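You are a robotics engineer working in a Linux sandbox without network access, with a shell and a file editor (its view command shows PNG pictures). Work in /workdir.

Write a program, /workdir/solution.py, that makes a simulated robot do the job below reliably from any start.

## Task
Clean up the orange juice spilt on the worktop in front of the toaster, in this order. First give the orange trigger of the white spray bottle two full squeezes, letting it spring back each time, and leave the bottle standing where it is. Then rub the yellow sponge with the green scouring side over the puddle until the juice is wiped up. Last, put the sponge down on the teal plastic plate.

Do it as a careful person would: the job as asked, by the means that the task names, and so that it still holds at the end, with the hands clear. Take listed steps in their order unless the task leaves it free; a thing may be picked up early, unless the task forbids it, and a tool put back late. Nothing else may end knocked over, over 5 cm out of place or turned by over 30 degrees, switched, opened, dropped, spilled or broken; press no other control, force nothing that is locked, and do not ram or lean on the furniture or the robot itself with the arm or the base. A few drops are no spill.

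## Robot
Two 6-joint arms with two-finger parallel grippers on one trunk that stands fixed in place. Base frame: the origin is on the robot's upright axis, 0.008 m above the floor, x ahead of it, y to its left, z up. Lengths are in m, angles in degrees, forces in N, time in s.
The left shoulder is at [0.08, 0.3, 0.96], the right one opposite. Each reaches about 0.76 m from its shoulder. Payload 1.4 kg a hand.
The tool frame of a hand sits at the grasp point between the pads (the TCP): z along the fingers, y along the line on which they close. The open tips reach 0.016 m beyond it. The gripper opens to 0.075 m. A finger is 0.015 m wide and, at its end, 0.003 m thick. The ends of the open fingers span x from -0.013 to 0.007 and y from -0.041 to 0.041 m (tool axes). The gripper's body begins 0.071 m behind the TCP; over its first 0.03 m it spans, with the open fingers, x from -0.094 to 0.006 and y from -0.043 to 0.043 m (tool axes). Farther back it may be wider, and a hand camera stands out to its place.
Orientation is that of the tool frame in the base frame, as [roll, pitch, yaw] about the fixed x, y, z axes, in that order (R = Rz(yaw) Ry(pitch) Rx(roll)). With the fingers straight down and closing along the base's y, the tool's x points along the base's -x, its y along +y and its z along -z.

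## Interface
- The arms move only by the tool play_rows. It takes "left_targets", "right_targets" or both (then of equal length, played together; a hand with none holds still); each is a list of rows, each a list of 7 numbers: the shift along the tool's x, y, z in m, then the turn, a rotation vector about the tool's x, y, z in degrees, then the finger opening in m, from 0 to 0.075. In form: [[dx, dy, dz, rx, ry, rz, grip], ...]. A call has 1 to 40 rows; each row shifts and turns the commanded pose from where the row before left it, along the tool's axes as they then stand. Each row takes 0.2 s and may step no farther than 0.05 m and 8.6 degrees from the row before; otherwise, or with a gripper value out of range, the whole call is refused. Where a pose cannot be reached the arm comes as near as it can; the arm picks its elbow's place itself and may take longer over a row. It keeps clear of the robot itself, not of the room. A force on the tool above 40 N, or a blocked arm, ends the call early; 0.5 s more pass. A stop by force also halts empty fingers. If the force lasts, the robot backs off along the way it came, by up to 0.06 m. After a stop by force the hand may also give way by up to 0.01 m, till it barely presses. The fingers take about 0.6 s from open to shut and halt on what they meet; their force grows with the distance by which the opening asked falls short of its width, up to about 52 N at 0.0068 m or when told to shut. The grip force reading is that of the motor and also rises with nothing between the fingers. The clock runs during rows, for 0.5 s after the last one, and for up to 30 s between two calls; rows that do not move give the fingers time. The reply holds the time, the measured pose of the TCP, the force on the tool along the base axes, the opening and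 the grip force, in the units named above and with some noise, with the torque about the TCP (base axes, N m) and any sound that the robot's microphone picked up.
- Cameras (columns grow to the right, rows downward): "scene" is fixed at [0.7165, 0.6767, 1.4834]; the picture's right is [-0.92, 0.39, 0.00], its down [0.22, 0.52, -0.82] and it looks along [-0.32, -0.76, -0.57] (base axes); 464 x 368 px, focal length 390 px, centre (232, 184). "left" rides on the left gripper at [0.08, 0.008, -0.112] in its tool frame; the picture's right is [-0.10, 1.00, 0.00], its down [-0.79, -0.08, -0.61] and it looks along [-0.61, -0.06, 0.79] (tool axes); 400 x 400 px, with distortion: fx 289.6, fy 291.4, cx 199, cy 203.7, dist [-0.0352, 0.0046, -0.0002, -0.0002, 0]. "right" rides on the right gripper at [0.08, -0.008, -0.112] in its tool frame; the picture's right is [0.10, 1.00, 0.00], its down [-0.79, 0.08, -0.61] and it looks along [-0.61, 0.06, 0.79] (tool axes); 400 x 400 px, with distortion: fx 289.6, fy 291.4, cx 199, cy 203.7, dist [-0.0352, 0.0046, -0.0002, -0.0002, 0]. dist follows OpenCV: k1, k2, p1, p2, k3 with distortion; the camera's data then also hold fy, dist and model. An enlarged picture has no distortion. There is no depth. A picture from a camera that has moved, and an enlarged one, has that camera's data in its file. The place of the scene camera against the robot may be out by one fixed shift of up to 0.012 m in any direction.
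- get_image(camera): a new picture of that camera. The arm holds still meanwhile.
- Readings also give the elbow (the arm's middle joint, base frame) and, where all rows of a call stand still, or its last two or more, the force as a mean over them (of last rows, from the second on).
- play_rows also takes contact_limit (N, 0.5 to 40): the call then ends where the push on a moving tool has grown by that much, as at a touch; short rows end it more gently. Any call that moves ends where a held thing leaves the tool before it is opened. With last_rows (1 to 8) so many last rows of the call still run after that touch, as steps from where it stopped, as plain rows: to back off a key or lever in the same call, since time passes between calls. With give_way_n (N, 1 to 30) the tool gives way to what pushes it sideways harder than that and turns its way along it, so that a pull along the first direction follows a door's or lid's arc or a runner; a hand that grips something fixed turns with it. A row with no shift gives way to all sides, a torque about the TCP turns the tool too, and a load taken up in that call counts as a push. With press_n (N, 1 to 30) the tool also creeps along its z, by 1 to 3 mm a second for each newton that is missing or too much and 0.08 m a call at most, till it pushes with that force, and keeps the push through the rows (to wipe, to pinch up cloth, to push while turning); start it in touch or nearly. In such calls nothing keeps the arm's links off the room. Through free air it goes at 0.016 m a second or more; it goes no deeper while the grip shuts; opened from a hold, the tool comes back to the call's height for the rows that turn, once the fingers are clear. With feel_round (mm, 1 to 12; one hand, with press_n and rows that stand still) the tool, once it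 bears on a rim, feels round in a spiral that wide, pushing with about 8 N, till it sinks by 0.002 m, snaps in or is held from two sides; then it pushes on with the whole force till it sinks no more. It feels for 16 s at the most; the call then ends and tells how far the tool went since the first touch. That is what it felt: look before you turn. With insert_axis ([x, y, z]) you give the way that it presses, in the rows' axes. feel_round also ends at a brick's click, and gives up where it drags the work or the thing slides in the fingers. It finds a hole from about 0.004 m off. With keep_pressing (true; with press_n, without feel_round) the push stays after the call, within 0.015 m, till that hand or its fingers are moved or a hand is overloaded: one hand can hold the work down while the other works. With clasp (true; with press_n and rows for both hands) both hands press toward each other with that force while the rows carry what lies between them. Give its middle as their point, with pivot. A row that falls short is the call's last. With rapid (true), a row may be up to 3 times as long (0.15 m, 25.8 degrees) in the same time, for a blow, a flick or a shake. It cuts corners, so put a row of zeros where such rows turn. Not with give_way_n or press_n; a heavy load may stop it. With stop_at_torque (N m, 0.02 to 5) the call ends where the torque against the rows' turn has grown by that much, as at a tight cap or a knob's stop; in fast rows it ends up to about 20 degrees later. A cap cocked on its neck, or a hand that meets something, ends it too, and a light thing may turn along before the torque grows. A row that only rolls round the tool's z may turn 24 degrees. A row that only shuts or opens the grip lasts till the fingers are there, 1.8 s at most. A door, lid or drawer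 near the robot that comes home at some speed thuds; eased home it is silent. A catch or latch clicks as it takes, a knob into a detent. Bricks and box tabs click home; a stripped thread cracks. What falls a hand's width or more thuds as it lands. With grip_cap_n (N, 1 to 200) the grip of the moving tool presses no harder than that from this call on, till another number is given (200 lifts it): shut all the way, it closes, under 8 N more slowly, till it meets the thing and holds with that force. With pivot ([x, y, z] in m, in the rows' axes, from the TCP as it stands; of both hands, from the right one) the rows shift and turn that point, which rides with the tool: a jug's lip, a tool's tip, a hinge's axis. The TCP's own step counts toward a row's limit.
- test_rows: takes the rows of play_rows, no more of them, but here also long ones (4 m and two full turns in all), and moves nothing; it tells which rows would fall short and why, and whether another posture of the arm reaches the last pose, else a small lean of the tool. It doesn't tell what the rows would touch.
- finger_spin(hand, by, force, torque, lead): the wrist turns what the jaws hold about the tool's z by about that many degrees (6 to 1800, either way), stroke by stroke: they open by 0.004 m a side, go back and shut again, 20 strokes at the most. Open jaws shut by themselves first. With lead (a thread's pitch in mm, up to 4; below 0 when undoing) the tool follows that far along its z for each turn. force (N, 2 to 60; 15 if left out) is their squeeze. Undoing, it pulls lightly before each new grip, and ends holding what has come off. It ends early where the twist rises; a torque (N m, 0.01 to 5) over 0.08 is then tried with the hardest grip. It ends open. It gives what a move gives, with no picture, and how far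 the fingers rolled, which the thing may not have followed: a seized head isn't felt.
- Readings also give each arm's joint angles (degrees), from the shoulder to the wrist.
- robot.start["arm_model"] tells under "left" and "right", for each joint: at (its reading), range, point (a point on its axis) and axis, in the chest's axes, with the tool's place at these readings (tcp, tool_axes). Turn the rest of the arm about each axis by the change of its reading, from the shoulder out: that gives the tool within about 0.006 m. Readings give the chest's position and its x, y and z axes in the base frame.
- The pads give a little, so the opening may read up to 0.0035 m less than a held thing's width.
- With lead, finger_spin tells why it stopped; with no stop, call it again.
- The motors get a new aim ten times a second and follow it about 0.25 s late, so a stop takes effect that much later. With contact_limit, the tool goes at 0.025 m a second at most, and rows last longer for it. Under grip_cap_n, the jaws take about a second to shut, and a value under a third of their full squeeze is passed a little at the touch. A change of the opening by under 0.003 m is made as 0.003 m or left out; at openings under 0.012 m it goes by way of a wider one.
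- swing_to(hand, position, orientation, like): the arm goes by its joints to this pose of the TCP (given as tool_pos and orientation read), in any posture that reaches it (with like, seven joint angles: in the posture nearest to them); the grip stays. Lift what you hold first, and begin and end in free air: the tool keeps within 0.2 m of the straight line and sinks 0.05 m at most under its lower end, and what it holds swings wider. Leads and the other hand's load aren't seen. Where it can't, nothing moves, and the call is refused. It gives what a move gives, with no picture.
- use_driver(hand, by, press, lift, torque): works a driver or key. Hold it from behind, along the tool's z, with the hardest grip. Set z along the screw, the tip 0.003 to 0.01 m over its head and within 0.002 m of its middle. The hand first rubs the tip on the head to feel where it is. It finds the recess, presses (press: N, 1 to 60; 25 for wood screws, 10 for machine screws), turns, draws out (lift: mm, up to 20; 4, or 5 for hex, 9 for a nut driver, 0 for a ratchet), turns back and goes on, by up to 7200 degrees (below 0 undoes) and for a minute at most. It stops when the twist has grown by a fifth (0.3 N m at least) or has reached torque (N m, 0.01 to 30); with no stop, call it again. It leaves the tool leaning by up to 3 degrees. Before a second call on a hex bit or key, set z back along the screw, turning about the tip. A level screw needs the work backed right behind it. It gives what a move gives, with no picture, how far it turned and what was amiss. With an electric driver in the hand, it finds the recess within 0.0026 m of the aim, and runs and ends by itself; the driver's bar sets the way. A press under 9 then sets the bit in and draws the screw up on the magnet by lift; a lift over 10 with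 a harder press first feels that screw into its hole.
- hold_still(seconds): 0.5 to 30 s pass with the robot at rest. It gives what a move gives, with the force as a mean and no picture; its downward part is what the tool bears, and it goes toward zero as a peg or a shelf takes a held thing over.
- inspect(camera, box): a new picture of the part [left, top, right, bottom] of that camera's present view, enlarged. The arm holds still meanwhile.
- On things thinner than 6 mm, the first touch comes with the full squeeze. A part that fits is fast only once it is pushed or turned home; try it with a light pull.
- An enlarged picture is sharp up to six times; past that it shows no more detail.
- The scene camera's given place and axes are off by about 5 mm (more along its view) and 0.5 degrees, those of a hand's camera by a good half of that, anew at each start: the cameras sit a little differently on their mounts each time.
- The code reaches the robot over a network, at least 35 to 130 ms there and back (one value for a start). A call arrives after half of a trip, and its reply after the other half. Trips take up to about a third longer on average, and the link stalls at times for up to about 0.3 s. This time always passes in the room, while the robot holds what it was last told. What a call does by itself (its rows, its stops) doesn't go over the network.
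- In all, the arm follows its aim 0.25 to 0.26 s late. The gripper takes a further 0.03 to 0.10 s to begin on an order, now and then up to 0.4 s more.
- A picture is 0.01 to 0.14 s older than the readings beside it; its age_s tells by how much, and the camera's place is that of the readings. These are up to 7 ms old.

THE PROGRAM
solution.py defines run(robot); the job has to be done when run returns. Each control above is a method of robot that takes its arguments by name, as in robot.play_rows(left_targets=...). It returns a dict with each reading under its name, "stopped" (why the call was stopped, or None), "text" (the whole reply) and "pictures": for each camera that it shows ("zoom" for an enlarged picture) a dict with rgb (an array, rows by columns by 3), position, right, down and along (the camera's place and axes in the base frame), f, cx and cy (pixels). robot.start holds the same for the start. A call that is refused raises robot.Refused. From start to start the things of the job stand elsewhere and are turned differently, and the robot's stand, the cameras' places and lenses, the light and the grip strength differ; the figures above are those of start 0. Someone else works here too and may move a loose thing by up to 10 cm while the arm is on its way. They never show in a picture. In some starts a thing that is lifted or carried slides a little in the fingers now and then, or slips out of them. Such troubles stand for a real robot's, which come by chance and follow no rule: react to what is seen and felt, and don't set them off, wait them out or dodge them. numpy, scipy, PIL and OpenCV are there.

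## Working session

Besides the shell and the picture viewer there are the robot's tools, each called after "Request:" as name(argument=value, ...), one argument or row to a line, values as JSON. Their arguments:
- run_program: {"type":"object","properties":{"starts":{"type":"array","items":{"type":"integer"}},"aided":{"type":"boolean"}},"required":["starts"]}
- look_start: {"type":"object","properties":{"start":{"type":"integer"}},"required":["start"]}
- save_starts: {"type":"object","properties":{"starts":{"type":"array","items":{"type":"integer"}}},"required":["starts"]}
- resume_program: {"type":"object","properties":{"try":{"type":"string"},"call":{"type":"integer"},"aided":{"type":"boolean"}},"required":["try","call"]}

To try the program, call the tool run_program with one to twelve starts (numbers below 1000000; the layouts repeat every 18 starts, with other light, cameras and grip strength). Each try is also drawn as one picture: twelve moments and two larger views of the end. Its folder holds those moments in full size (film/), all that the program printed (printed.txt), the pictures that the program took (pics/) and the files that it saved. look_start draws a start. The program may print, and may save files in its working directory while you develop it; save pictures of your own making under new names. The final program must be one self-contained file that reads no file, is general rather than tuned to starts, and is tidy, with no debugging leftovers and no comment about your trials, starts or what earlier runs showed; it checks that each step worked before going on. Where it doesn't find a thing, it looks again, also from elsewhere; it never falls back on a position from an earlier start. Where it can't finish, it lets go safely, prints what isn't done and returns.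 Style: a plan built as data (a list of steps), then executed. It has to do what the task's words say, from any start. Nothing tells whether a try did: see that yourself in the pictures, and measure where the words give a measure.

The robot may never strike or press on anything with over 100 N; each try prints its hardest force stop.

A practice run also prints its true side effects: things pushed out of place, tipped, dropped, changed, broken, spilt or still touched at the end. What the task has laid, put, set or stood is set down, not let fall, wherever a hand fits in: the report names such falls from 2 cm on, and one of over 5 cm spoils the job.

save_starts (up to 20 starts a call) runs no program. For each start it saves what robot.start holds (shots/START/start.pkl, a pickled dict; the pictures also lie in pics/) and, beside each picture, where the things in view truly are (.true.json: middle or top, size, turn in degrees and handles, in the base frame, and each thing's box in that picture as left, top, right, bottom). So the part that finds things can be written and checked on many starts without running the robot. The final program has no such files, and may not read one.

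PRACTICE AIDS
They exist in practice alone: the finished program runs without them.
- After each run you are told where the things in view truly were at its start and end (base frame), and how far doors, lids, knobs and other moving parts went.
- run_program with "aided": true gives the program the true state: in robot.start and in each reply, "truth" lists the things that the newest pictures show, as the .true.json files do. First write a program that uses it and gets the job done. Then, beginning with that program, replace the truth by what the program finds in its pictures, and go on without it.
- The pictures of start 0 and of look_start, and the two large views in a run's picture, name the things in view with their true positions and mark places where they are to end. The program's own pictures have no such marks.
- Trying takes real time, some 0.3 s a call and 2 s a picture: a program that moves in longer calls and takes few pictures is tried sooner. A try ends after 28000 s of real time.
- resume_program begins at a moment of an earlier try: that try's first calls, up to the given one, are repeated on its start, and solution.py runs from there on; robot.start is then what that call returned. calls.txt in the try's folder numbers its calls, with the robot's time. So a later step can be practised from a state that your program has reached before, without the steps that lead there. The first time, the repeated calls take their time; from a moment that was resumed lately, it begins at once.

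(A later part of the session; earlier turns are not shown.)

```bash
cd /workdir; cat > dev/lib0.py <<'E'
import numpy as np, cv2, pickle, time
from scipy.spatial.transform import Rotation as Rot
def unit(v):
    v=np.asarray(v,float); return v/np.linalg.norm(v)
def frame(heading, dip):
    """fingers pointing to heading, dipped below level by dip (90 = straight down)"""
    h,d=np.radians(heading),np.radians(dip)
    z=np.array([np.cos(h)*np.cos(d),np.sin(h)*np.cos(d),-np.sin(d)])
    y=np.array([-np.sin(h),np.cos(h),0])
    return np.column_stack([np.cross(y,z),y,z])
LOG=[]
class Arm:
    def __init__(s,robot,side):
        s.robot=robot; s.side=side; s.read(robot.start); s.cp=s.p.copy(); s.cR=s.R.copy(); s.grip=min(0.075,s.width)
    def read(s,r):
        s.r=r
        s.p=np.array(r[s.side+'_tool_pos']); s.R=Rot.from_euler('xyz',r[s.side+'_orientation'],degrees=True).as_matrix()
        s.F=np.array(r[s.side+'_force']); s.width=r[s.side+'_gripper_width']; s.gf=r[s.side+'_grasp_force']
    def show(s,tag=''):
        print(tag,s.side,'t',s.r['time'],'p',s.p,'err mm',np.round((s.p-s.cp)*1e3,1),'rot',np.round(Rot.from_matrix(s.R@s.cR.T).as_rotvec(degrees=True),1),'F',s.F,'T',s.r[s.side+'_torque'],'w',s.width,'gf',s.gf,'q',s.r[s.side+'_joint angles'],s.r['stopped'])
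    def rows(s,p,R,step=0.03,turn=6,grip=None):
        if grip is not None: s.grip=grip
        rv=Rot.from_matrix(s.cR.T@R).as_rotvec(degrees=True)
        n=max(1,int(np.ceil(max(np.linalg.norm(p-s.cp)/step,np.linalg.norm(rv)/turn))))
        d=(p-s.cp)/n; dR=Rot.from_rotvec(rv/n,degrees=True).as_matrix(); out=[]
        for i in range(n):
            out.append([*map(float,s.cR.T@d),*map(float,rv/n),s.grip]); s.cp=s.cp+d; s.cR=s.cR@dR
        return out
    def play(s,rows,**kw):
        for i in range(0,len(rows),40):
            r=s.robot.play_rows(**{s.side+'_targets':rows[i:i+40]},**kw); s.read(r)
            if r['stopped']: print(r['text']); break
        return r
    def go(s,p=None,R=None,step=0.03,turn=6,grip=None,wait=0,tag='',**kw):
        rows=s.rows(s.cp if p is None else np.array(p,float),s.cR if R is None else R,step,turn,grip)
        r=s.play(rows+[[0]*6+[s.grip]]*wait,**kw); s.show(tag); return r
def keep(name,r):
    LOG.append((name,r)); pickle.dump(LOG,open('log.pkl','wb')); return r
def thing(r,name):
    return next((t for t in r['truth'] if t['name'].endswith(name)),None)
E
cat > dev/e1.py <<'E'
def run(robot):
    s=robot.start
    print(s.keys()); print(s['truth'])
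    tr=s['truth']
    if isinstance(tr,dict): s['truth']=tr['things']
    L,Rr=Arm(robot,'left'),Arm(robot,'right')
    b=thing(s,'spray bottle'); t=thing(s,'trigger')
    r=keep('z0',robot.inspect(camera='scene',box=[110,55,190,119])); print(r['text']); print({k:{a:(b if a!='rgb' else b.shape) for a,b in v.items()} for k,v in r['pictures'].items()})
    r=keep('z1',robot.inspect(camera='scene',box=[140,160,260,255]))
    r=Rr.go(Rr.cp+[0,0,0.25]); print(r['text'], r['pictures'].keys()); keep('up',r)
    L.go(L.cp+[0,0,0.25])
    keep('a',robot.get_image(camera='right'))
    keep('a',robot.get_image(camera='left'))
    Rr.go([0.36,-0.1,1.08])
    keep('a',robot.get_image(camera='right'))
    nz=b['yaw']+180; u=np.array([np.cos(np.radians(nz)),np.sin(np.radians(nz)),0])
    g=np.array(b['centre'])+u*0.015; g[2]=t['handles'][0][2]-0.005
    for dip,d in [(45,0.14),(20,0.14),(20,0.08),(20,0.05)]:
        R=frame(nz-90,dip)
        Rr.go(g-R[:,2]*d,R)
        keep('a',robot.get_image(camera='right'))
    r=keep('z0',robot.inspect(camera='scene',box=[110,45,230,140]))
E
cat dev/lib0.py dev/e1.py > solution.py
```

```text
(no output)
```

Request:
run_program(
  starts=[0],
  aided=true,
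)

```text
start 0: the program ran to its end; ended at 13 s after 17 calls; force stops 0; side effects: sponge was laid on the spill, not wiped over it; picture: runs/002_start0/film.png
truly, at the start (base frame, m): second spray bottle trigger middle [0.552, -0.285, 1.127], turned to -0.0 degrees (shut 0.0, open 20.0); sponge middle [0.433, -0.009, 0.918]; plastic plate middle [0.623, 0.242, 0.913], turned 7.0 degrees; spray bottle middle [0.528, -0.313, 1.037], turned -130.0 degrees; egg cup middle [0.676, -0.386, 0.929], turned -90.0 degrees; pot cupboard right door middle [0.427, -0.291, 0.474], turned to 0.0 degrees (shut 0.0, open 105.0)
truly, at the end (base frame, m): second spray bottle trigger middle [0.552, -0.285, 1.127], turned to -0.0 degrees (shut 0.0, open 20.0); sponge middle [0.433, -0.009, 0.918]; plastic plate middle [0.623, 0.242, 0.913], turned 7.0 degrees; spray bottle middle [0.528, -0.313, 1.037], turned -130.0 degrees; egg cup middle [0.676, -0.386, 0.929], turned -90.0 degrees; right toaster lever middle [0.819, -0.136, 1.033], slid to -0.0 (shut 0.0, open 0.068); left browning slider middle [0.721, -0.001, 0.946], slid to 0.027 (shut 0.0, open 0.054); left cancel key middle [0.756, -0.001, 1.096], slid to -0.0 (shut 0.0, open 0.002); toaster middle [0.85, -0.069, 0.998], turned -90.0 degrees; left toaster lever middle [0.82, -0.002, 1.033], slid to -0.0 (shut 0.0, open 0.068)
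truly, parts that move: second spray bottle trigger turns from 0 (shut) to 20 (open) degrees: -0 at the start, -0 to -0 on the way, -0 at the end; pot cupboard right door turns from 0 (shut) to 105 (open) degrees: 0 at the start, 0 to 0 on the way, 0 at the end; left browning slider slides from 0 (shut) to 54 (open) mm: 27 at the start, 27 to 27 on the way, 27 at the end; left cancel key slides from 0 (shut) to 2 (open) mm: -0 at the start, -0 to -0 on the way, -0 at the end; right toaster lever slides from 0 (shut) to 68 (open) mm: -0 at the start, -0 to -0 on the way, -0 at the end; left toaster lever slides from 0 (shut) to 68 (open) mm: -0 at the start, -0 to -0 on the way, -0 at the end
ight': array([-0.9205,  0.3907,  0.    ]), 'down': array([ 0.2211,  0.5208, -0.8245]), 'along': array([-0.3221, -0.759 , -0.5658]), 'f': 2242.7, 'cx': 703.5, 'cy': 741.8, 'age_s': 0.019, 'rgb': (368, 464, 3)}}
 right t 1.9 p [ 0.305  -0.2974  1.0328] err mm [  -0.5    0.4 -101.6] rot [-0.   0.1  0.1] F [-2.4 -0.2 -4.1] T [-0.01, -0.08, -0.01] w 0.0751 gf 0.1 q [0.4, 4.7, 0.0, 87.7, 87.6, 89.6, -0.2] None
time: 1.9
left_tool_pos: [0.3054, 0.3006, 0.8844]
left_orientation: [-179.7, 0.1, 180.0]
left_force: [-0.2, 0.2, -0.5]
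left_torque: [-0.04, 0.01, 0.01]
left_gripper_width: 0.0751
left_grasp_force: 0.0
left_joint angles: [-0.3, 7.9, 0.0, 118.4, 53.6, 89.7, -0.3]
left_elbow: [0.1159, 0.3001, 1.222]
right_tool_pos: [0.305, -0.2974, 1.0328]
right_orientation: [179.6, 0.0, -179.4]
right_force: [-2.4, -0.2, -4.1]
right_torque: [-0.01, -0.08, -0.01]
right_gripper_width: 0.0751
right_grasp_force: 0.1
right_joint angles: [0.4, 4.7, 0.0, 87.7, 87.6, 89.6, -0.2]
right_elbow: [0.102, -0.2999, 1.223]
right hand out of reach, approached as far as the arm can: row 6 (row 6: joint 4 at its end (1 is at the shoulder); short by 0.015 m and 0.0 degrees)
right joints allow a turn about the tool's z of: [120.0, -120.0]
chest position: [-0.0, 0.0001, 0.96]
chest axes: [[1.0, 0.0, 0.0], [0.0, 1.0, 0.0], [0.0, 0.0, 1.0]] dict_keys([])
 left t 3.7 p [0.3032 0.3014 1.0331] err mm [  -2.2    0.9 -101.3] rot [ 0.  -0.1  0.1] F [-3.3 -0.5 -2.8] T [0.0, -0.02, 0.01] w 0.0751 gf 0.1 q [-0.4, 4.2, 0.0, 88.1, 87.6, 89.7, -0.4] None
 right t 6.1 p [ 0.3575 -0.1     0.9843] err mm [ -2.5   0.  -95.7] rot [0.6 0.  0.1] F [-6.1 -3.9 -3.3] T [0.08, 0.01, 0.02] w 0.0751 gf 0.1 q [30.1, 27.8, 0.0, 68.8, 82.8, 89.1, 29.4] None
 right t 8.8 p [ 0.4596 -0.2355  1.1116] err mm [  -2.2    2.4 -104.4] rot [-0.   1.4  0.6] F [-5.3 -3.1 -7.4] T [0.03, 0.02, 0.07] w 0.0751 gf 0.0 q [19.5, 18.1, 0.0, 57.9, 78.3, 126.8, 49.8] None
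 right t 10.4 p [ 0.4382 -0.2163  1.0652] err mm [  1.3   0.6 -99.7] rot [0.5 0.2 0.4] F [5.2 5.6 3.3] T [0.05, 0.08, 0.01] w 0.0751 gf 0.0 q [32.6, 0.3, 0.0, 104.0, 36.4, 153.1, 47.7] None
 right t 11.7 p [ 0.4783 -0.2534  1.052 ] err mm [ -1.8  -0.2 -92.4] rot [ 0.1 -0.7 -0.4] F [-0.6  1.4  1.5] T [-0.07, 0.03, -0.09] w 0.0751 gf 0.1 q [24.0, 2.3, 0.0, 107.7, 19.2, 148.0, 35.3] None
 right t 12.6 p [ 0.4996 -0.2723  1.0429] err mm [ -2.   -1.  -91.2] rot [ 0.1 -0.6 -0.4] F [-0.3  1.3  3.8] T [-0.07, 0.07, -0.08] w 0.0751 gf 0.1 q [19.8, 4.9, 0.0, 108.0, 12.5, 144.6, 30.6] None
```

```bash
cd /workdir; ls runs/002_start0 runs/002_start0/*/; head -c 5000 runs/002_start0/printed.txt; cat runs/002_start0/calls.txt | cut -c1-200
```

```text
runs/002_start0:
calls.txt
film
film.png
log.pkl
pics
printed.txt
solution.py

runs/002_start0/film/:
00_0s.png
01_0s.png
02_6s.png
03_6s.png
04_6s.png
05_6s.png
06_12s.png
07_12s.png
08_12s.png
09_12s.png
10_13s.png
11_13s.png

runs/002_start0/pics/:
000_left.json
000_left.png
000_right.json
000_right.png
000_scene.json
000_scene.png
001_zoom.json
001_zoom.png
002_zoom.json
002_zoom.png
005_right.json
005_right.png
006_left.json
006_left.png
009_right.json
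009_right.png
011_right.json
011_right.png
013_right.json
013_right.png
016_right.json
016_right.png
018_right.json
018_right.png
019_zoom.json
019_zoom.png
dict_keys(['stopped', 'text', 'time', 'left_tool_pos', 'left_orientation', 'left_force', 'left_torque', 'left_gripper_width', 'left_grasp_force', 'left_joint angles', 'left_elbow', 'right_tool_pos', 'right_orientation', 'right_force', 'right_torque', 'right_gripper_width', 'right_grasp_force', 'right_joint angles', 'right_elbow', 'chest position', 'chest axes', 'truth', 'pictures', 'arm_model'])
[{'name': 'second spray bottle trigger', 'centre': [0.552, -0.285, 1.127], 'handles': [[0.556, -0.28, 1.122]], 'moves': 'turns', 'axis': [-0.76, 0.65, 0.0], 'pivot': [0.549, -0.288, 1.15], 'now': -0.0, 'shut_open': [0.0, 20.0]}, {'name': 'sponge', 'centre': [0.433, -0.009, 0.918], 'corners': [[0.486, -0.018, 0.919], [0.421, 0.044, 0.905], [0.38, 0.001, 0.919], [0.445, -0.061, 0.931]], 'top_z': 0.934}, {'name': 'plastic plate', 'centre': [0.623, 0.242, 0.913], 'size': [0.19, 0.181, 0.022], 'yaw': 7.0, 'tilt': 0, 'foot_top_z': [0.902, 0.924]}, {'name': 'spray bottle', 'centre': [0.528, -0.313, 1.037], 'size': [0.111, 0.058, 0.27], 'yaw': -130.0, 'tilt': 0, 'foot_top_z': [0.902, 1.172]}, {'name': 'egg cup', 'centre': [0.676, -0.386, 0.929], 'size': [0.044, 0.044, 0.055], 'yaw': -90.0, 'tilt': 0, 'foot_top_z': [0.902, 0.957]}, {'name': 'pot cupboard right door', 'centre': [0.427, -0.291, 0.474], 'handles': [[0.397, -0.112, 0.796]], 'moves': 'turns', 'axis': [0.0, 0.0, 1.0], 'pivot': [0.42, -0.494, -0.008], 'now': 0.0, 'shut_open': [0.0, 105.0]}]
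5.75 times; it has an f, cx and cy of its own
{'zoom': {'position': array([0.7165, 0.6767, 1.4834]), 'right': array([-0.9205,  0.3907,  0.    ]), 'down': array([ 0.2211,  0.5208, -0.8245]), 'along': array([-0.3221, -0.759 , -0.5658]), 'f': 2242.7, 'cx': 703.5, 'cy': 741.8, 'age_s': 0.019, 'rgb': (368, 464, 3)}}
 right t 1.9 p [ 0.305  -0.2974  1.0328] err mm [  -0.5    0.4 -101.6] rot [-0.   0.1  0.1] F [-2.4 -0.2 -4.1] T [-0.01, -0.08, -0.01] w 0.0751 gf 0.1 q [0.4, 4.7, 0.0, 87.7, 87.6, 89.6, -0.2] None
time: 1.9
left_tool_pos: [0.3054, 0.3006, 0.8844]
left_orientation: [-179.7, 0.1, 180.0]
left_force: [-0.2, 0.2, -0.5]
left_torque: [-0.04, 0.01, 0.01]
left_gripper_width: 0.0751
left_grasp_force: 0.0
left_joint angles: [-0.3, 7.9, 0.0, 118.4, 53.6, 89.7, -0.3]
left_elbow: [0.1159, 0.3001, 1.222]
right_tool_pos: [0.305, -0.2974, 1.0328]
right_orientation: [179.6, 0.0, -179.4]
right_force: [-2.4, -0.2, -4.1]
right_torque: [-0.01, -0.08, -0.01]
right_gripper_width: 0.0751
right_grasp_force: 0.1
right_joint angles: [0.4, 4.7, 0.0, 87.7, 87.6, 89.6, -0.2]
right_elbow: [0.102, -0.2999, 1.223]
right hand out of reach, approached as far as the arm can: row 6 (row 6: joint 4 at its end (1 is at the shoulder); short by 0.015 m and 0.0 degrees)
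right joints allow a turn about the tool's z of: [120.0, -120.0]
chest position: [-0.0, 0.0001, 0.96]
chest axes: [[1.0, 0.0, 0.0], [0.0, 1.0, 0.0], [0.0, 0.0, 1.0]] dict_keys([])
 left t 3.7 p [0.3032 0.3014 1.0331] err mm [  -2.2    0.9 -101.3] rot [ 0.  -0.1  0.1] F [-3.3 -0.5 -2.8] T [0.0, -0.02, 0.01] w 0.0751 gf 0.1 q [-0.4, 4.2, 0.0, 88.1, 87.6, 89.7, -0.4] None
 right t 6.1 p [ 0.3575 -0.1     0.9843] err mm [ -2.5   0.  -95.7] rot [0.6 0.  0.1] F [-6.1 -3.9 -3.3] T [0.08, 0.01, 0.02] w 0.0751 gf 0.1 q [30.1, 27.8, 0.0, 68.8, 82.8, 89.1, 29.4] None
 right t 8.8 p [ 0.4596 -0.2355  1.1116] err mm [  -2.2    2.4 -104.4] rot [-0.   1.4  0.6] F [-5.3 -3.1 -7.4] T [0.03, 0.02, 0.07] w 0.0751 gf 0.0 q [19.5, 18.1, 0.0, 57.9, 78.3, 126.8, 49.8] None
 right t 10.4 p [ 0.4382 -0.2163  1.0652] err mm [  1.3   0.6 -99.7] rot [0.5 0.2 0.4] F [5.2 5.6 3.3] T [0.05, 0.08, 0.01] w 0.0751 gf 0.0 q [32.6, 0.3, 0.0, 104.0, 36.4, 153.1, 47.7] None
 right t 11.7 p [ 0.4783 -0.2534  1.052 ] err mm [ -1.8  -0.2 -92.4] rot [ 0.1 -0.7 -0.4] F [-0.6  1.4  1.5] T [-0.07, 0.03, -0.09] w 0.0751 gf 0.1 q [24.0, 2.3, 0.0, 107.7, 19.2, 148.0, 35.3] None
 right t 12.6 p [ 0.4996 -0.2723  1.0429] err mm [ -2.   -1.  -91.2] rot [ 0.1 -0.6 -0.4] F [-0.3  1.3  3.8] T [-0.07, 0.07, -0.08] w 0.0751 gf 0.1 q [19.8, 4.9, 0.0, 108.0, 12.5, 144.6, 30.6] None
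1 0.1 s inspect
2 0.1 s inspect
3 1.9 s play_rows
4 3.7 s play_rows
5 3.8 s get_image
6 3.9 s get_image
7 6.1 s play_rows
8 6.2 s get_image
9 8.8 s play_rows
10 8.8 s get_image
11 10.4 s play_rows
12 10.5 s get_image
13 11.7 s play_rows
14 11.8 s get_image
15 12.6 s play_rows
16 12.7 s get_image
17 12.7 s inspect
```

View /workdir/runs/002_start0/film.png

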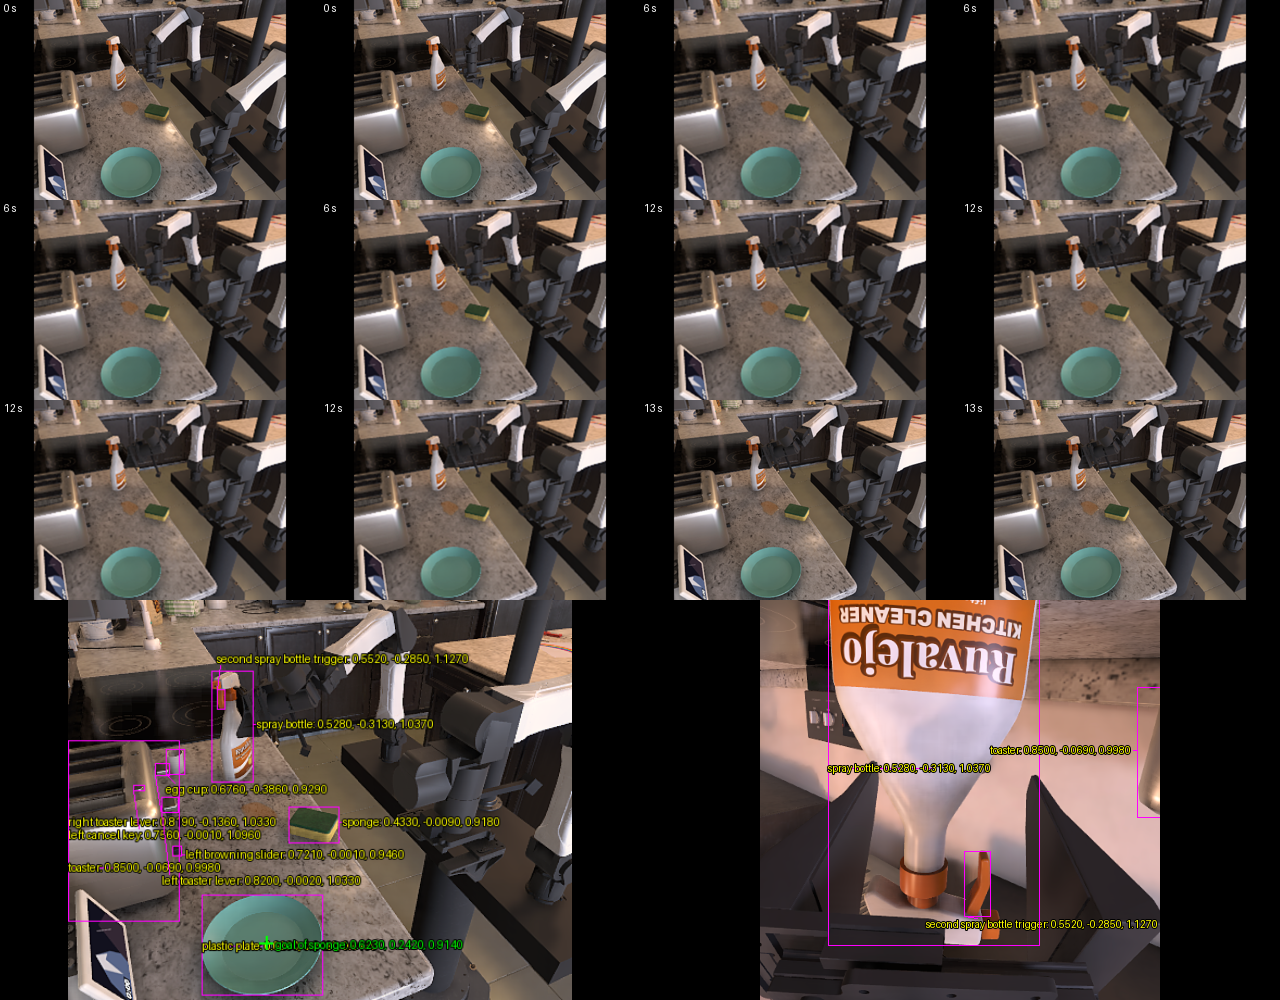

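```bash
cd /workdir; cat > dev/tile.py <<'E'
import sys,cv2,numpy as np,glob,os
out=sys.argv[1]; cols=int(sys.argv[2]); sz=int(sys.argv[3]); fs=sys.argv[4:]
ims=[]
for f in fs:
    im=cv2.imread(f); h,w=im.shape[:2]; k=sz/max(h,w); im=cv2.resize(im,(int(w*k),int(h*k)),interpolation=cv2.INTER_AREA if k<1 else cv2.INTER_CUBIC)
    c=np.zeros((sz,sz,3),np.uint8); c[:im.shape[0],:im.shape[1]]=im
    p=f.split('/'); lab=(p[-3].split('_')[-1][5:]+' ' if len(p)>2 else '')+p[-1][:-4]
    cv2.putText(c,lab,(3,14),0,0.45,(0,255,0),1); ims.append(c)
while len(ims)%cols: ims.append(np.zeros_like(ims[0]))
cv2.imwrite(out,np.vstack([np.hstack(ims[i:i+cols]) for i in range(0,len(ims),cols)]))
E
P=runs/002_start0/pics; python3 dev/tile.py dev/t.png 3 420 $P/001_zoom.png $P/002_zoom.png $P/005_right.png $P/006_left.png $P/009_right.png $P/011_right.png $P/013_right.png $P/016_right.png $P/019_zoom.png
```

```text
(no output)
```

View /workdir/dev/t.png

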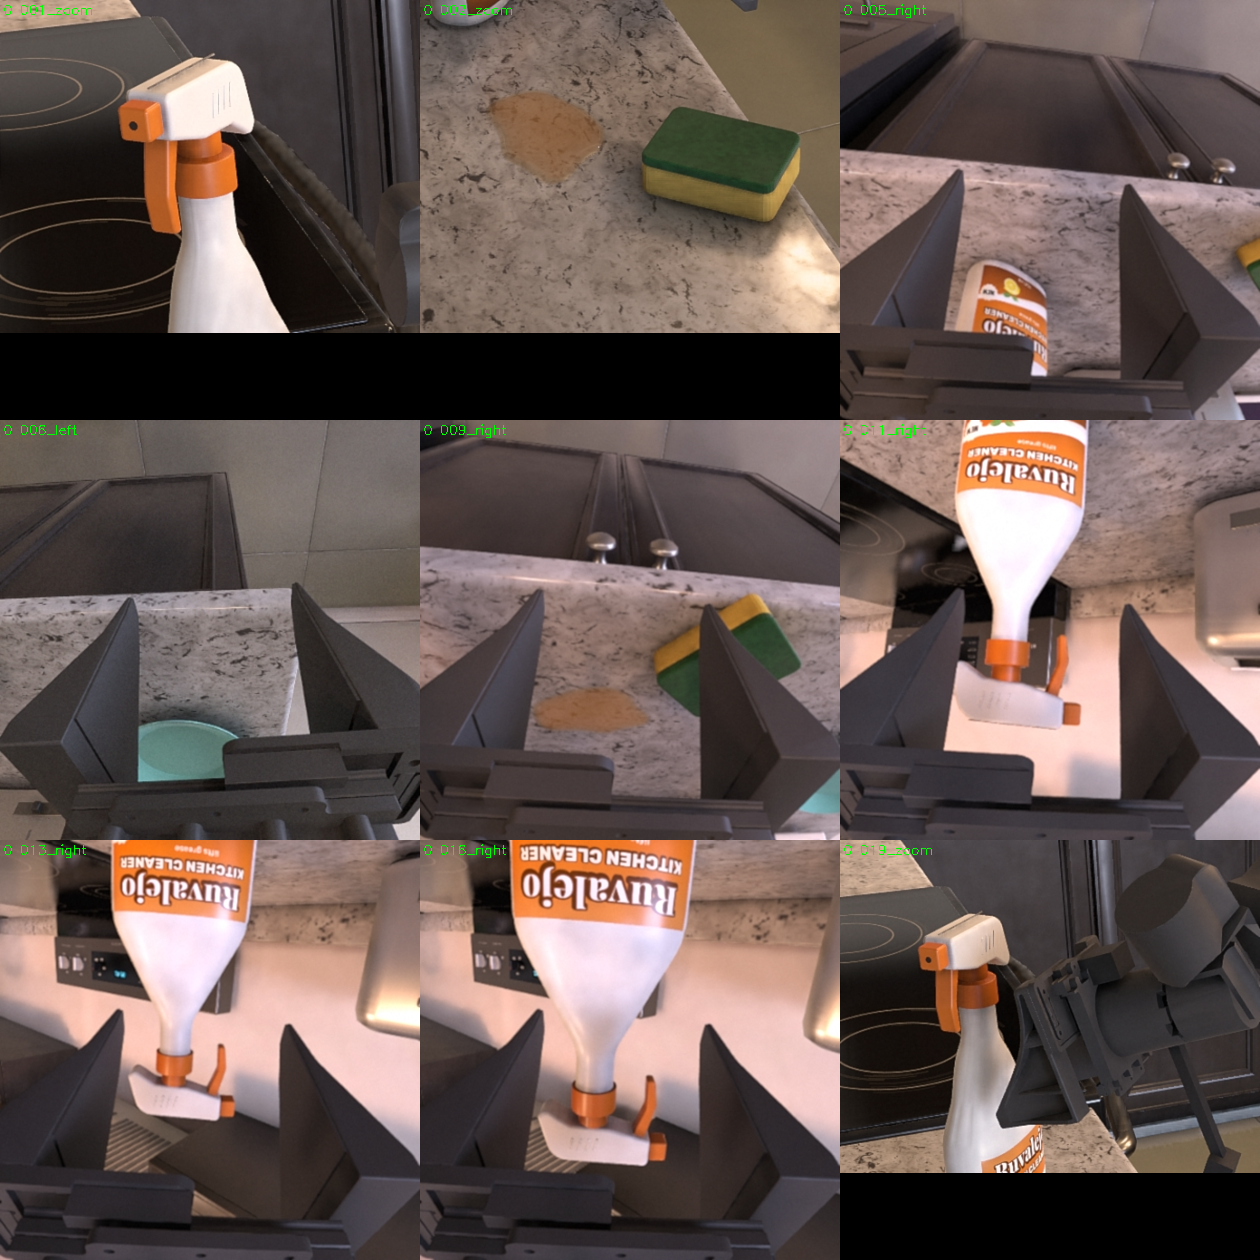

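```bash
cd /workdir; cat > dev/kin.py <<'E'
import numpy as np, pickle, json
from scipy.spatial.transform import Rotation as Rot
from lib0 import frame, unit
class Kin:
    def __init__(s,model,chest):
        s.at=np.array(model['at']); s.range=np.array(model['range']); s.pt=np.array(model['point'])+chest; s.ax=np.array(model['axis'])
        s.tcp=np.array(model['tcp'])+chest; s.R0=np.array(model['tool_axes']).T
        pt,ax=s.pt,s.ax
        wrist=pt[6]+ax[6]*((pt[5]-pt[6])@ax[6])
        s.w_tool=s.R0.T@(wrist-s.tcp)
        s.links=[pt[3]-pt[1],pt[4]-pt[3],wrist-pt[4]]
        s.len=[np.linalg.norm(l) for l in s.links]
        s.az0=np.arctan2(-ax[1][0],ax[1][1]); out=np.array([np.cos(s.az0),np.sin(s.az0),0])
        s.off=(pt[1]-pt[0])@out
        s.zero=np.zeros(7); s.sign=np.array([np.sign(ax[0][2]),1,0,1,1,np.sign(ax[5]@np.cross(s.links[2],ax[1])),np.sign(ax[6]@s.R0[:,2])])
        s.zero=s.at-s.ik(s.tcp,s.R0)
    def fk(s,q):
        p,R=s.tcp.copy(),s.R0.copy()
        for i in range(6,-1,-1):
            T=Rot.from_rotvec(s.ax[i]*(q[i]-s.at[i]),degrees=True).as_matrix(); p=s.pt[i]+T@(p-s.pt[i]); R=T@R
        return p,R
    def ik(s,p,R):
        w=p+R@s.w_tool; d=w-s.pt[0]; az=np.arctan2(d[1],d[0]); out=np.array([np.cos(az),np.sin(az),0]); n=np.array([-out[1],out[0],0])
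        z=R[:,2]; l=unit(z-n*(z@n)); a=np.cross(l,n)
        yaw=np.arcsin(np.clip(z@n,-1,1)); roll=np.arctan2(R[:,1]@a,-R[:,0]@a)
        e=w-l*s.len[2]; r=(e-s.pt[0])@out-s.off; h=e[2]-s.pt[1][2]
        c=(r*r+h*h-s.len[0]**2-s.len[1]**2)/(2*s.len[0]*s.len[1])
        if abs(c)>1: return None
        el=np.arccos(c); sh=np.arctan2(r,h)-np.arctan2(s.len[1]*np.sin(el),s.len[0]+s.len[1]*np.cos(el))
        pit=(np.arctan2(l@out,l[2])-sh-el+np.pi)%(2*np.pi)-np.pi
        return s.zero+s.sign*np.degrees([az,sh,0,el,pit,yaw,roll])
    def margin(s,p,R):
        q=s.ik(np.array(p,float),R)
        if q is None: return -99
        m=np.minimum(q-s.range[:,0],s.range[:,1]-q); m[2]=99; m[3]-=20
        return m.min()
def load(st):
    d=pickle.load(open(f'/workdir/shots/{st}/start.pkl','rb'))
    return {k:Kin(d['arm_model'][k],np.array(d['chest position'])) for k in('left','right')}
if __name__=='__main__':
    for st in (0,11,15):
      K=load(st)
      for k in K.values():
        q=np.array([20,30,0,70,40,120,35.]); p,R=k.fk(q); print(k.ik(p,R).round(1),k.zero.round(1),k.len,k.w_tool.round(4))
    K=load(0)
    print(K['right'].fk([19.5, 18.1, 0.0, 57.9, 78.3, 126.8, 49.8])[0])
    def maxdip(k,p,h):
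        for dip in range(90,10,-5):
            if all(k.margin([p[0],p[1],p[2]+dz],frame(h,dip))>3 for dz in(-0.01,0.05)): return dip
        return 0
    for k in K:
      print(k, list(range(-130,131,15)))
      for x in(0.43,0.5,0.57,0.64,0.71):
        for y in(-0.1,0,0.1,0.2,0.3):
            print(x,y,'\t',' '.join('%2d'%maxdip(K[k],[x,y,0.925],h) for h in range(-130,131,15)))
E
cd dev; python3 kin.py
```

```text
[ 20.  30.   0.  70.  40. 120.  35.] [  0.   -0.    0.   13.8 -13.8  90.    0. ] [np.float64(0.2639937499260163), np.float64(0.2521795193904533), np.float64(0.07394981630299424)] [-0.0441  0.     -0.1663]
[ 20.  30.   0.  70.  40. 120.  35.] [ -0.    0.    0.   13.7 -13.8  90.   -0. ] [np.float64(0.2639938067455372), np.float64(0.25227187714844473), np.float64(0.0739664308155787)] [-4.390e-02  1.000e-04 -1.664e-01]
[ 20.  30.   0.  70.  40. 120.  35.] [ -0.    0.    0.   13.7 -13.7  90.    0. ] [np.float64(0.26403495980646213), np.float64(0.25222819033565613), np.float64(0.07396085325571947)] [-0.044  -0.     -0.1663]
[ 20.  30.   0.  70.  40. 120.  35.] [ -0.    0.    0.   13.8 -13.8  90.   -0. ] [np.float64(0.263987613345778), np.float64(0.25224095623034726), np.float64(0.07393435272309325)] [-0.044   0.     -0.1664]
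[ 20.  30.   0.  70.  40. 120.  35.] [ -0.    0.    0.   13.8 -13.8  90.   -0. ] [np.float64(0.2639785786763767), np.float64(0.2521865381022548), np.float64(0.07405811761341036)] [-0.0439 -0.     -0.1662]
[ 20.  30.   0.  70.  40. 120.  35.] [ -0.    0.    0.   13.8 -13.8  90.   -0. ] [np.float64(0.2639937499260163), np.float64(0.25224902378403774), np.float64(0.07395958103414996)] [-0.044  -0.     -0.1664]
[ 0.45959362 -0.23564058  1.11129145]
left [-130, -115, -100, -85, -70, -55, -40, -25, -10, 5, 20, 35, 50, 65, 80, 95, 110, 125]
0.43 -0.1 	  0 25 45 55 60 60 60 60 55 50 30  0  0  0  0  0  0  0
0.43 0 	  0 40 65 70 75 75 75 75 75 70 65 50  0  0  0  0  0  0
0.43 0.1 	 90  0 80 80 80 80 80 80 80 80 80 80 80  0 90  0  0  0
0.43 0.2 	 90 90 90 90 90 90 85 85 85 85 85 90 90 90 90 90  0  0
0.43 0.3 	  0 90 90 90 90 90 90 90 90 90 90 90 90 90 90 90 90  0
0.5 -0.1 	  0  0 25 40 45 50 50 50 45 35 20  0  0  0  0  0  0  0
0.5 0 	  0  0 40 55 60 60 60 60 60 55 50 30  0  0  0  0  0  0
0.5 0.1 	  0  0 30 65 70 70 70 70 70 70 70 65 45  0  0  0  0  0
0.5 0.2 	  0  0  0 70 75 75 75 80 80 75 75 75 75 55  0  0  0  0
0.5 0.3 	  0  0  0  0 75 80 80 80 80 80 80 80 80 75 60  0  0  0
0.57 -0.1 	  0  0  0 20 30 35 35 35 30 25  0  0  0  0  0  0  0  0
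0.57 0 	  0  0  0 30 40 45 50 50 50 45 35 15  0  0  0  0  0  0
0.57 0.1 	  0  0  0 35 50 55 60 60 60 55 55 45  0  0  0  0  0  0
0.57 0.2 	  0  0  0  0 50 60 65 65 65 65 60 60 50  0  0  0  0  0
0.57 0.3 	  0  0  0  0 40 60 65 65 65 65 65 65 60 50  0  0  0  0
0.64 -0.1 	  0  0  0  0  0 20 25 25 20  0  0  0  0  0  0  0  0  0
0.64 0 	  0  0  0  0 25 30 35 35 35 30 20  0  0  0  0  0  0  0
0.64 0.1 	  0  0  0  0 25 40 45 45 45 40 35 25  0  0  0  0  0  0
0.64 0.2 	  0  0  0  0 25 40 45 50 50 50 45 40 25  0  0  0  0  0
0.64 0.3 	  0  0  0  0  0 35 45 50 50 50 50 45 40 20  0  0  0  0
0.71 -0.1 	  0  0  0  0  0  0  0  0  0  0  0  0  0  0  0  0  0  0
0.71 0 	  0  0  0  0  0  0 20 20 20  0  0  0  0  0  0  0  0  0
0.71 0.1 	  0  0  0  0  0 20 25 30 30 25 20  0  0  0  0  0  0  0
0.71 0.2 	  0  0  0  0  0 20 30 35 35 35 30 20  0  0  0  0  0  0
0.71 0.3 	  0  0  0  0  0  0 25 35 35 35 35 30 15  0  0  0  0  0
right [-130, -115, -100, -85, -70, -55, -40, -25, -10, 5, 20, 35, 50, 65, 80, 95, 110, 125]
0.43 -0.1 	  0  0  0 90 90 80 80 80 80 80 80 80 80 80 80 80 80 90
0.43 0 	  0  0  0  0  0  0  0 65 70 70 75 75 75 75 70 70 55  0
0.43 0.1 	  0  0  0  0  0  0  0  0 45 55 55 60 60 60 55 50 35  0
0.43 0.2 	  0  0  0  0  0  0  0  0  0 25 35 40 45 45 40 30 20  0
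0.43 0.3 	  0  0  0  0  0  0  0  0  0  0  0 20 25 25 20  0  0  0
0.5 -0.1 	  0  0  0  0  0  0 60 70 70 70 70 70 70 70 65 55  0  0
0.5 0 	  0  0  0  0  0  0  0 45 55 60 60 60 60 60 55 45  0  0
0.5 0.1 	  0  0  0  0  0  0  0  0 30 40 45 50 50 45 40 30  0  0
0.5 0.2 	  0  0  0  0  0  0  0  0  0 20 30 30 35 30 25 15  0  0
0.5 0.3 	  0  0  0  0  0  0  0  0  0  0  0  0  0  0  0  0  0  0
0.57 -0.1 	  0  0  0  0  0  0 40 50 55 60 60 60 55 50 40  0  0  0
0.57 0 	  0  0  0  0  0  0  0 30 40 45 50 50 50 45 35 15  0  0
0.57 0.1 	  0  0  0  0  0  0  0  0 20 30 35 35 35 35 25  0  0  0
0.57 0.2 	  0  0  0  0  0  0  0  0  0  0 15 20 20 15  0  0  0  0
0.57 0.3 	  0  0  0  0  0  0  0  0  0  0  0  0  0  0  0  0  0  0
0.64 -0.1 	  0  0  0  0  0  0 15 35 40 45 45 45 40 30 15  0  0  0
0.64 0 	  0  0  0  0  0  0  0 15 25 35 35 35 35 25 15  0  0  0
0.64 0.1 	  0  0  0  0  0  0  0  0  0 15 20 25 20 15  0  0  0  0
0.64 0.2 	  0  0  0  0  0  0  0  0  0  0  0  0  0  0  0  0  0  0
0.64 0.3 	  0  0  0  0  0  0  0  0  0  0  0  0  0  0  0  0  0  0
0.71 -0.1 	  0  0  0  0  0  0  0 15 25 30 30 30 20  0  0  0  0  0
0.71 0 	  0  0  0  0  0  0  0  0  0 15 20 20 15  0  0  0  0  0
0.71 0.1 	  0  0  0  0  0  0  0  0  0  0  0  0  0  0  0  0  0  0
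0.71 0.2 	  0  0  0  0  0  0  0  0  0  0  0  0  0  0  0  0  0  0
0.71 0.3 	  0  0  0  0  0  0  0  0  0  0  0  0  0  0  0  0  0  0
```

```bash
cd /workdir/dev; cat > feas.py <<'E'
from kin import *
import cv2
ST=[0,1,2,3,4,5,6,7,9,10,11,12,13,14,15,16,17]
pud={0:(176,197),1:(243,180),2:(232,181),3:(222,186),4:(244,182),5:(221,183),6:(213,171),7:(173,209),9:(215,169),10:(217,177),11:(188,188),12:(188,212),13:(173,192),14:(219,183),15:(228,158),16:(221,176),17:(223,176)}
def syaw(sp):
    c=np.array(sp['corners'])[:,:2]; e=[c[1]-c[0],c[2]-c[1]]; e=max(e,key=np.linalg.norm); return (np.degrees(np.arctan2(e[1],e[0]))+90)%180-90
def bp(p,uv,z):
    d=p['along']+p['right']*(uv[0]-p['cx'])/p['f']+p['down']*(uv[1]-p['cy'])/p['f']; return p['position']+d*(z-p['position'][2])/d[2]
if __name__=='__main__':
  K=load(0)
  def maxdip(k,p,h):
    for dip in range(90,5,-5):
        if all(k.margin([p[0],p[1],p[2]+dz],frame(h,dip))>3 for dz in(-0.01,0.04)): return dip
    return 0
  for s in ST:
    t={x['name']:x for x in json.load(open(f'../shots/{s}/pics/000_scene.true.json'))['things']}
    d=pickle.load(open(f'../shots/{s}/start.pkl','rb'))
    sp=t['sponge']; y=syaw(sp); c=sp['centre']; z=t['spray bottle']['foot_top_z'][0]
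    P=bp(d['pictures']['scene'],pud[s],z); pl=np.array(t['plastic plate']['centre'])
    b=t['spray bottle']; Rk=Rot.from_euler('z',b['yaw']+130,degrees=True).inv()
    f=lambda q:Rk.apply(np.array(q)-b['centre'])[:2].round(3)
    o=''
    for k in K:
        best=lambda p:max(maxdip(K[k],p+[0,0,0.018],h) for h in range(-90,91,10))
        o+=f" | {k[0]} sp {max(maxdip(K[k],c,y+a) for a in(-180,0,180))} pud {best(P)} pl {best(pl)}"
    print(s,c[:2],round(y),'pud',P[:2].round(3),o,' kitchen: pud',f(P),'sp',f(c),'pl',f(pl))
E
python3 feas.py
```

```text
0 [0.433, -0.009] -44 pud [ 0.538 -0.105]  | l sp 75 pud 45 pl 55 | r sp 0 pud 65 pl 0  kitchen: pud [0.01  0.208] sp [-0.095  0.304] pl [0.095 0.555]
1 [0.563, -0.001] 5 pud [ 0.515 -0.107]  | l sp 45 pud 45 pl 45 | r sp 50 pud 70 pl 0  kitchen: pud [-0.018  0.206] sp [0.026 0.313] pl [0.106 0.569]
2 [0.585, 0.05] 28 pud [ 0.503 -0.107]  | l sp 35 pud 50 pl 70 | r sp 45 pud 75 pl 10  kitchen: pud [-0.016  0.183] sp [0.075 0.336] pl [0.056 0.538]
3 [0.554, 0.184] 62 pud [0.556 0.014]  | l sp 0 pud 55 pl 70 | r sp 25 pud 50 pl 0  kitchen: pud [0.022 0.2  ] sp [0.034 0.369] pl [0.041 0.549]
4 [0.469, 0.018] 29 pud [ 0.504 -0.082]  | l sp 60 pud 50 pl 70 | r sp 65 pud 70 pl 0  kitchen: pud [-0.003  0.21 ] sp [-0.038  0.31 ] pl [0.05 0.59]
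5 [0.64, 0.03] 52 pud [ 0.554 -0.091]  | l sp 0 pud 40 pl 60 | r sp 30 pud 60 pl 0  kitchen: pud [0.012 0.203] sp [0.087 0.332] pl [0.038 0.524]
6 [0.549, 0.017] 22 pud [ 0.546 -0.103]  | l sp 45 pud 40 pl 75 | r sp 50 pud 65 pl 10  kitchen: pud [0.007 0.205] sp [0.007 0.325] pl [-0.021  0.584]
7 [0.521, 0.062] -3 pud [ 0.575 -0.022]  | l sp 65 pud 45 pl 65 | r sp 40 pud 50 pl 10  kitchen: pud [-0.017  0.213] sp [-0.063  0.302] pl [-0.005  0.487]
9 [0.679, 0.055] 65 pud [ 0.596 -0.079]  | l sp 0 pud 35 pl 75 | r sp 10 pud 55 pl 0  kitchen: pud [0.003 0.206] sp [0.084 0.342] pl [-0.057  0.568]
10 [0.58, 0.032] -43 pud [ 0.568 -0.109]  | l sp 50 pud 40 pl 70 | r sp 0 pud 60 pl 0  kitchen: pud [0.005 0.213] sp [0.017 0.354] pl [0.005 0.606]
11 [0.441, 0.036] -2 pud [ 0.464 -0.099]  | l sp 75 pud 55 pl 70 | r sp 65 pud 75 pl 25  kitchen: pud [-0.014  0.193] sp [-0.041  0.328] pl [0.044 0.503]
12 [0.509, 0.099] -75 pud [0.627 0.055]  | l sp 65 pud 45 pl 40 | r sp 15 pud 30 pl 0  kitchen: pud [-0.002  0.213] sp [-0.116  0.267] pl [0.065 0.398]
13 [0.436, 0.044] 44 pud [ 0.53  -0.071]  | l sp 70 pud 50 pl 80 | r sp 70 pud 65 pl 20  kitchen: pud [0.002 0.206] sp [-0.083  0.328] pl [-0.019  0.552]
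14 [0.525, 0.141] -29 pud [0.532 0.03 ]  | l sp 70 pud 60 pl 60 | r sp 0 pud 55 pl 0  kitchen: pud [-0.011  0.21 ] sp [-0.004  0.321] pl [0.088 0.534]
15 [0.515, 0.118] 46 pud [ 0.498 -0.061]  | l sp 55 pud 55 pl 80 | r sp 45 pud 70 pl 0  kitchen: pud [-0.008  0.196] sp [0.021 0.373] pl [0.015 0.597]
16 [0.534, 0.016] -50 pud [ 0.471 -0.129]  | l sp 60 pud 50 pl 75 | r sp 0 pud 90 pl 20  kitchen: pud [-0.008  0.204] sp [0.052 0.35 ] pl [0.052 0.572]
17 [0.548, 0.129] -48 pud [ 0.542 -0.014]  | l sp 65 pud 55 pl 70 | r sp 0 pud 55 pl 0  kitchen: pud [0.013 0.188] sp [0.006 0.331] pl [-0.027  0.555]
```

Request:
save_starts(
  starts=[18,19,20,21,22,23,24,25,26,27,28,29,30,31,32,33,34,35,44,62],
)

```text
shots/18: start.pkl, pics/000_scene.true.json, pics/000_right.true.json, pics/000_left.true.json
shots/19: start.pkl, pics/000_scene.true.json, pics/000_right.true.json, pics/000_left.true.json
shots/20: start.pkl, pics/000_scene.true.json, pics/000_right.true.json, pics/000_left.true.json
shots/21: start.pkl, pics/000_scene.true.json, pics/000_right.true.json, pics/000_left.true.json
shots/22: start.pkl, pics/000_scene.true.json, pics/000_right.true.json, pics/000_left.true.json
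shots/23: start.pkl, pics/000_scene.true.json, pics/000_right.true.json, pics/000_left.true.json
shots/24: start.pkl, pics/000_scene.true.json, pics/000_right.true.json, pics/000_left.true.json
shots/25: start.pkl, pics/000_scene.true.json, pics/000_right.true.json, pics/000_left.true.json
shots/26: start.pkl, pics/000_scene.true.json, pics/000_right.true.json, pics/000_left.true.json
shots/27: start.pkl, pics/000_scene.true.json, pics/000_right.true.json, pics/000_left.true.json
shots/28: start.pkl, pics/000_scene.true.json, pics/000_right.true.json, pics/000_left.true.json
shots/29: start.pkl, pics/000_scene.true.json, pics/000_right.true.json, pics/000_left.true.json
shots/30: start.pkl, pics/000_scene.true.json, pics/000_right.true.json, pics/000_left.true.json
shots/31: start.pkl, pics/000_scene.true.json, pics/000_right.true.json, pics/000_left.true.json
shots/32: start.pkl, pics/000_scene.true.json, pics/000_right.true.json, pics/000_left.true.json
shots/33: start.pkl, pics/000_scene.true.json, pics/000_right.true.json, pics/000_left.true.json
shots/34: start.pkl, pics/000_scene.true.json, pics/000_right.true.json, pics/000_left.true.json
shots/35: start.pkl, pics/000_scene.true.json, pics/000_right.true.json, pics/000_left.true.json
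shots/44: start.pkl, pics/000_scene.true.json, pics/000_right.true.json, pics/000_left.true.json
shots/62: start.pkl, pics/000_scene.true.json, pics/000_right.true.json, pics/000_left.true.json
```

```bash
cd /workdir/dev; cat > f2.py <<'E'
from feas import *
for s in list(range(18,36))+[44,62]:
    t={x['name']:x for x in json.load(open(f'../shots/{s}/pics/000_scene.true.json'))['things']}
    d=pickle.load(open(f'../shots/{s}/start.pkl','rb'))
    sp=t['sponge']
    print(s,s%18,sp['centre'],round(syaw(sp)),t['plastic plate']['centre'],t['spray bottle']['centre'],t['spray bottle']['yaw'],d['pictures']['scene']['position'],d['left_tool_pos'],d['right_tool_pos'])
E
python3 f2.py; cd ..; python3 dev/tile.py dev/t.png 3 464 shots/{26,44,62}/pics/000_scene.png
```

```text
18 0 [0.433, -0.009, 0.918] -44 [0.623, 0.242, 0.913] [0.528, -0.313, 1.037] -130.0 [0.3732 0.4883 1.7385] [0.3057, 0.3019, 0.8843] [0.3051, -0.3001, 0.884]
19 1 [0.563, -0.001, 0.936] 5 [0.652, 0.252, 0.931] [0.526, -0.313, 1.054] -132.0 [0.018  0.8718 1.8222] [0.3062, 0.3023, 0.8851] [0.3064, -0.3025, 0.8845]
20 2 [0.585, 0.05, 0.918] 28 [0.556, 0.251, 0.913] [0.528, -0.289, 1.037] -127.0 [0.756  0.7341 1.4883] [0.3044, 0.3025, 0.8854] [0.3049, -0.2977, 0.8843]
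21 3 [0.554, 0.184, 0.917] 62 [0.545, 0.363, 0.912] [0.552, -0.187, 1.035] -125.0 [0.6422 0.7129 1.6769] [0.3078, 0.3003, 0.8848] [0.3067, -0.3, 0.8848]
22 4 [0.469, 0.018, 0.932] 29 [0.557, 0.298, 0.927] [0.507, -0.292, 1.051] -130.0 [-0.0198  0.6077  2.0524] [0.3026, 0.3026, 0.8895] [0.306, -0.3003, 0.884]
23 5 [0.64, 0.03, 0.923] 52 [0.608, 0.226, 0.917] [0.524, -0.293, 1.041] -135.0 [0.4175 0.5205 1.732 ] [0.3065, 0.2992, 0.8844] [0.3055, -0.3, 0.8841]
24 6 [0.549, 0.017, 0.925] 22 [0.525, 0.276, 0.919] [0.536, -0.308, 1.043] -131.0 [0.5635 0.6688 1.6597] [0.3083, 0.2999, 0.8847] [0.3025, -0.3022, 0.8842]
25 7 [0.521, 0.062, 0.936] -3 [0.563, 0.252, 0.931] [0.61, -0.233, 1.055] -125.0 [-0.0781  0.7597  1.825 ] [0.3049, 0.3001, 0.8855] [0.3977, -0.2975, 0.885]Traceback (most recent call last):
  File "/workdir/dev/f2.py", line 6, in <module>
    print(s,s%18,sp['centre'],round(syaw(sp)),t['plastic plate']['centre'],t['spray bottle']['centre'],t['spray bottle']['yaw'],d['pictures']['scene']['position'],d['left_tool_pos'],d['right_tool_pos'])
                                                                           ~^^^^^^^^^^^^^^^^
KeyError: 'spray bottle'
```

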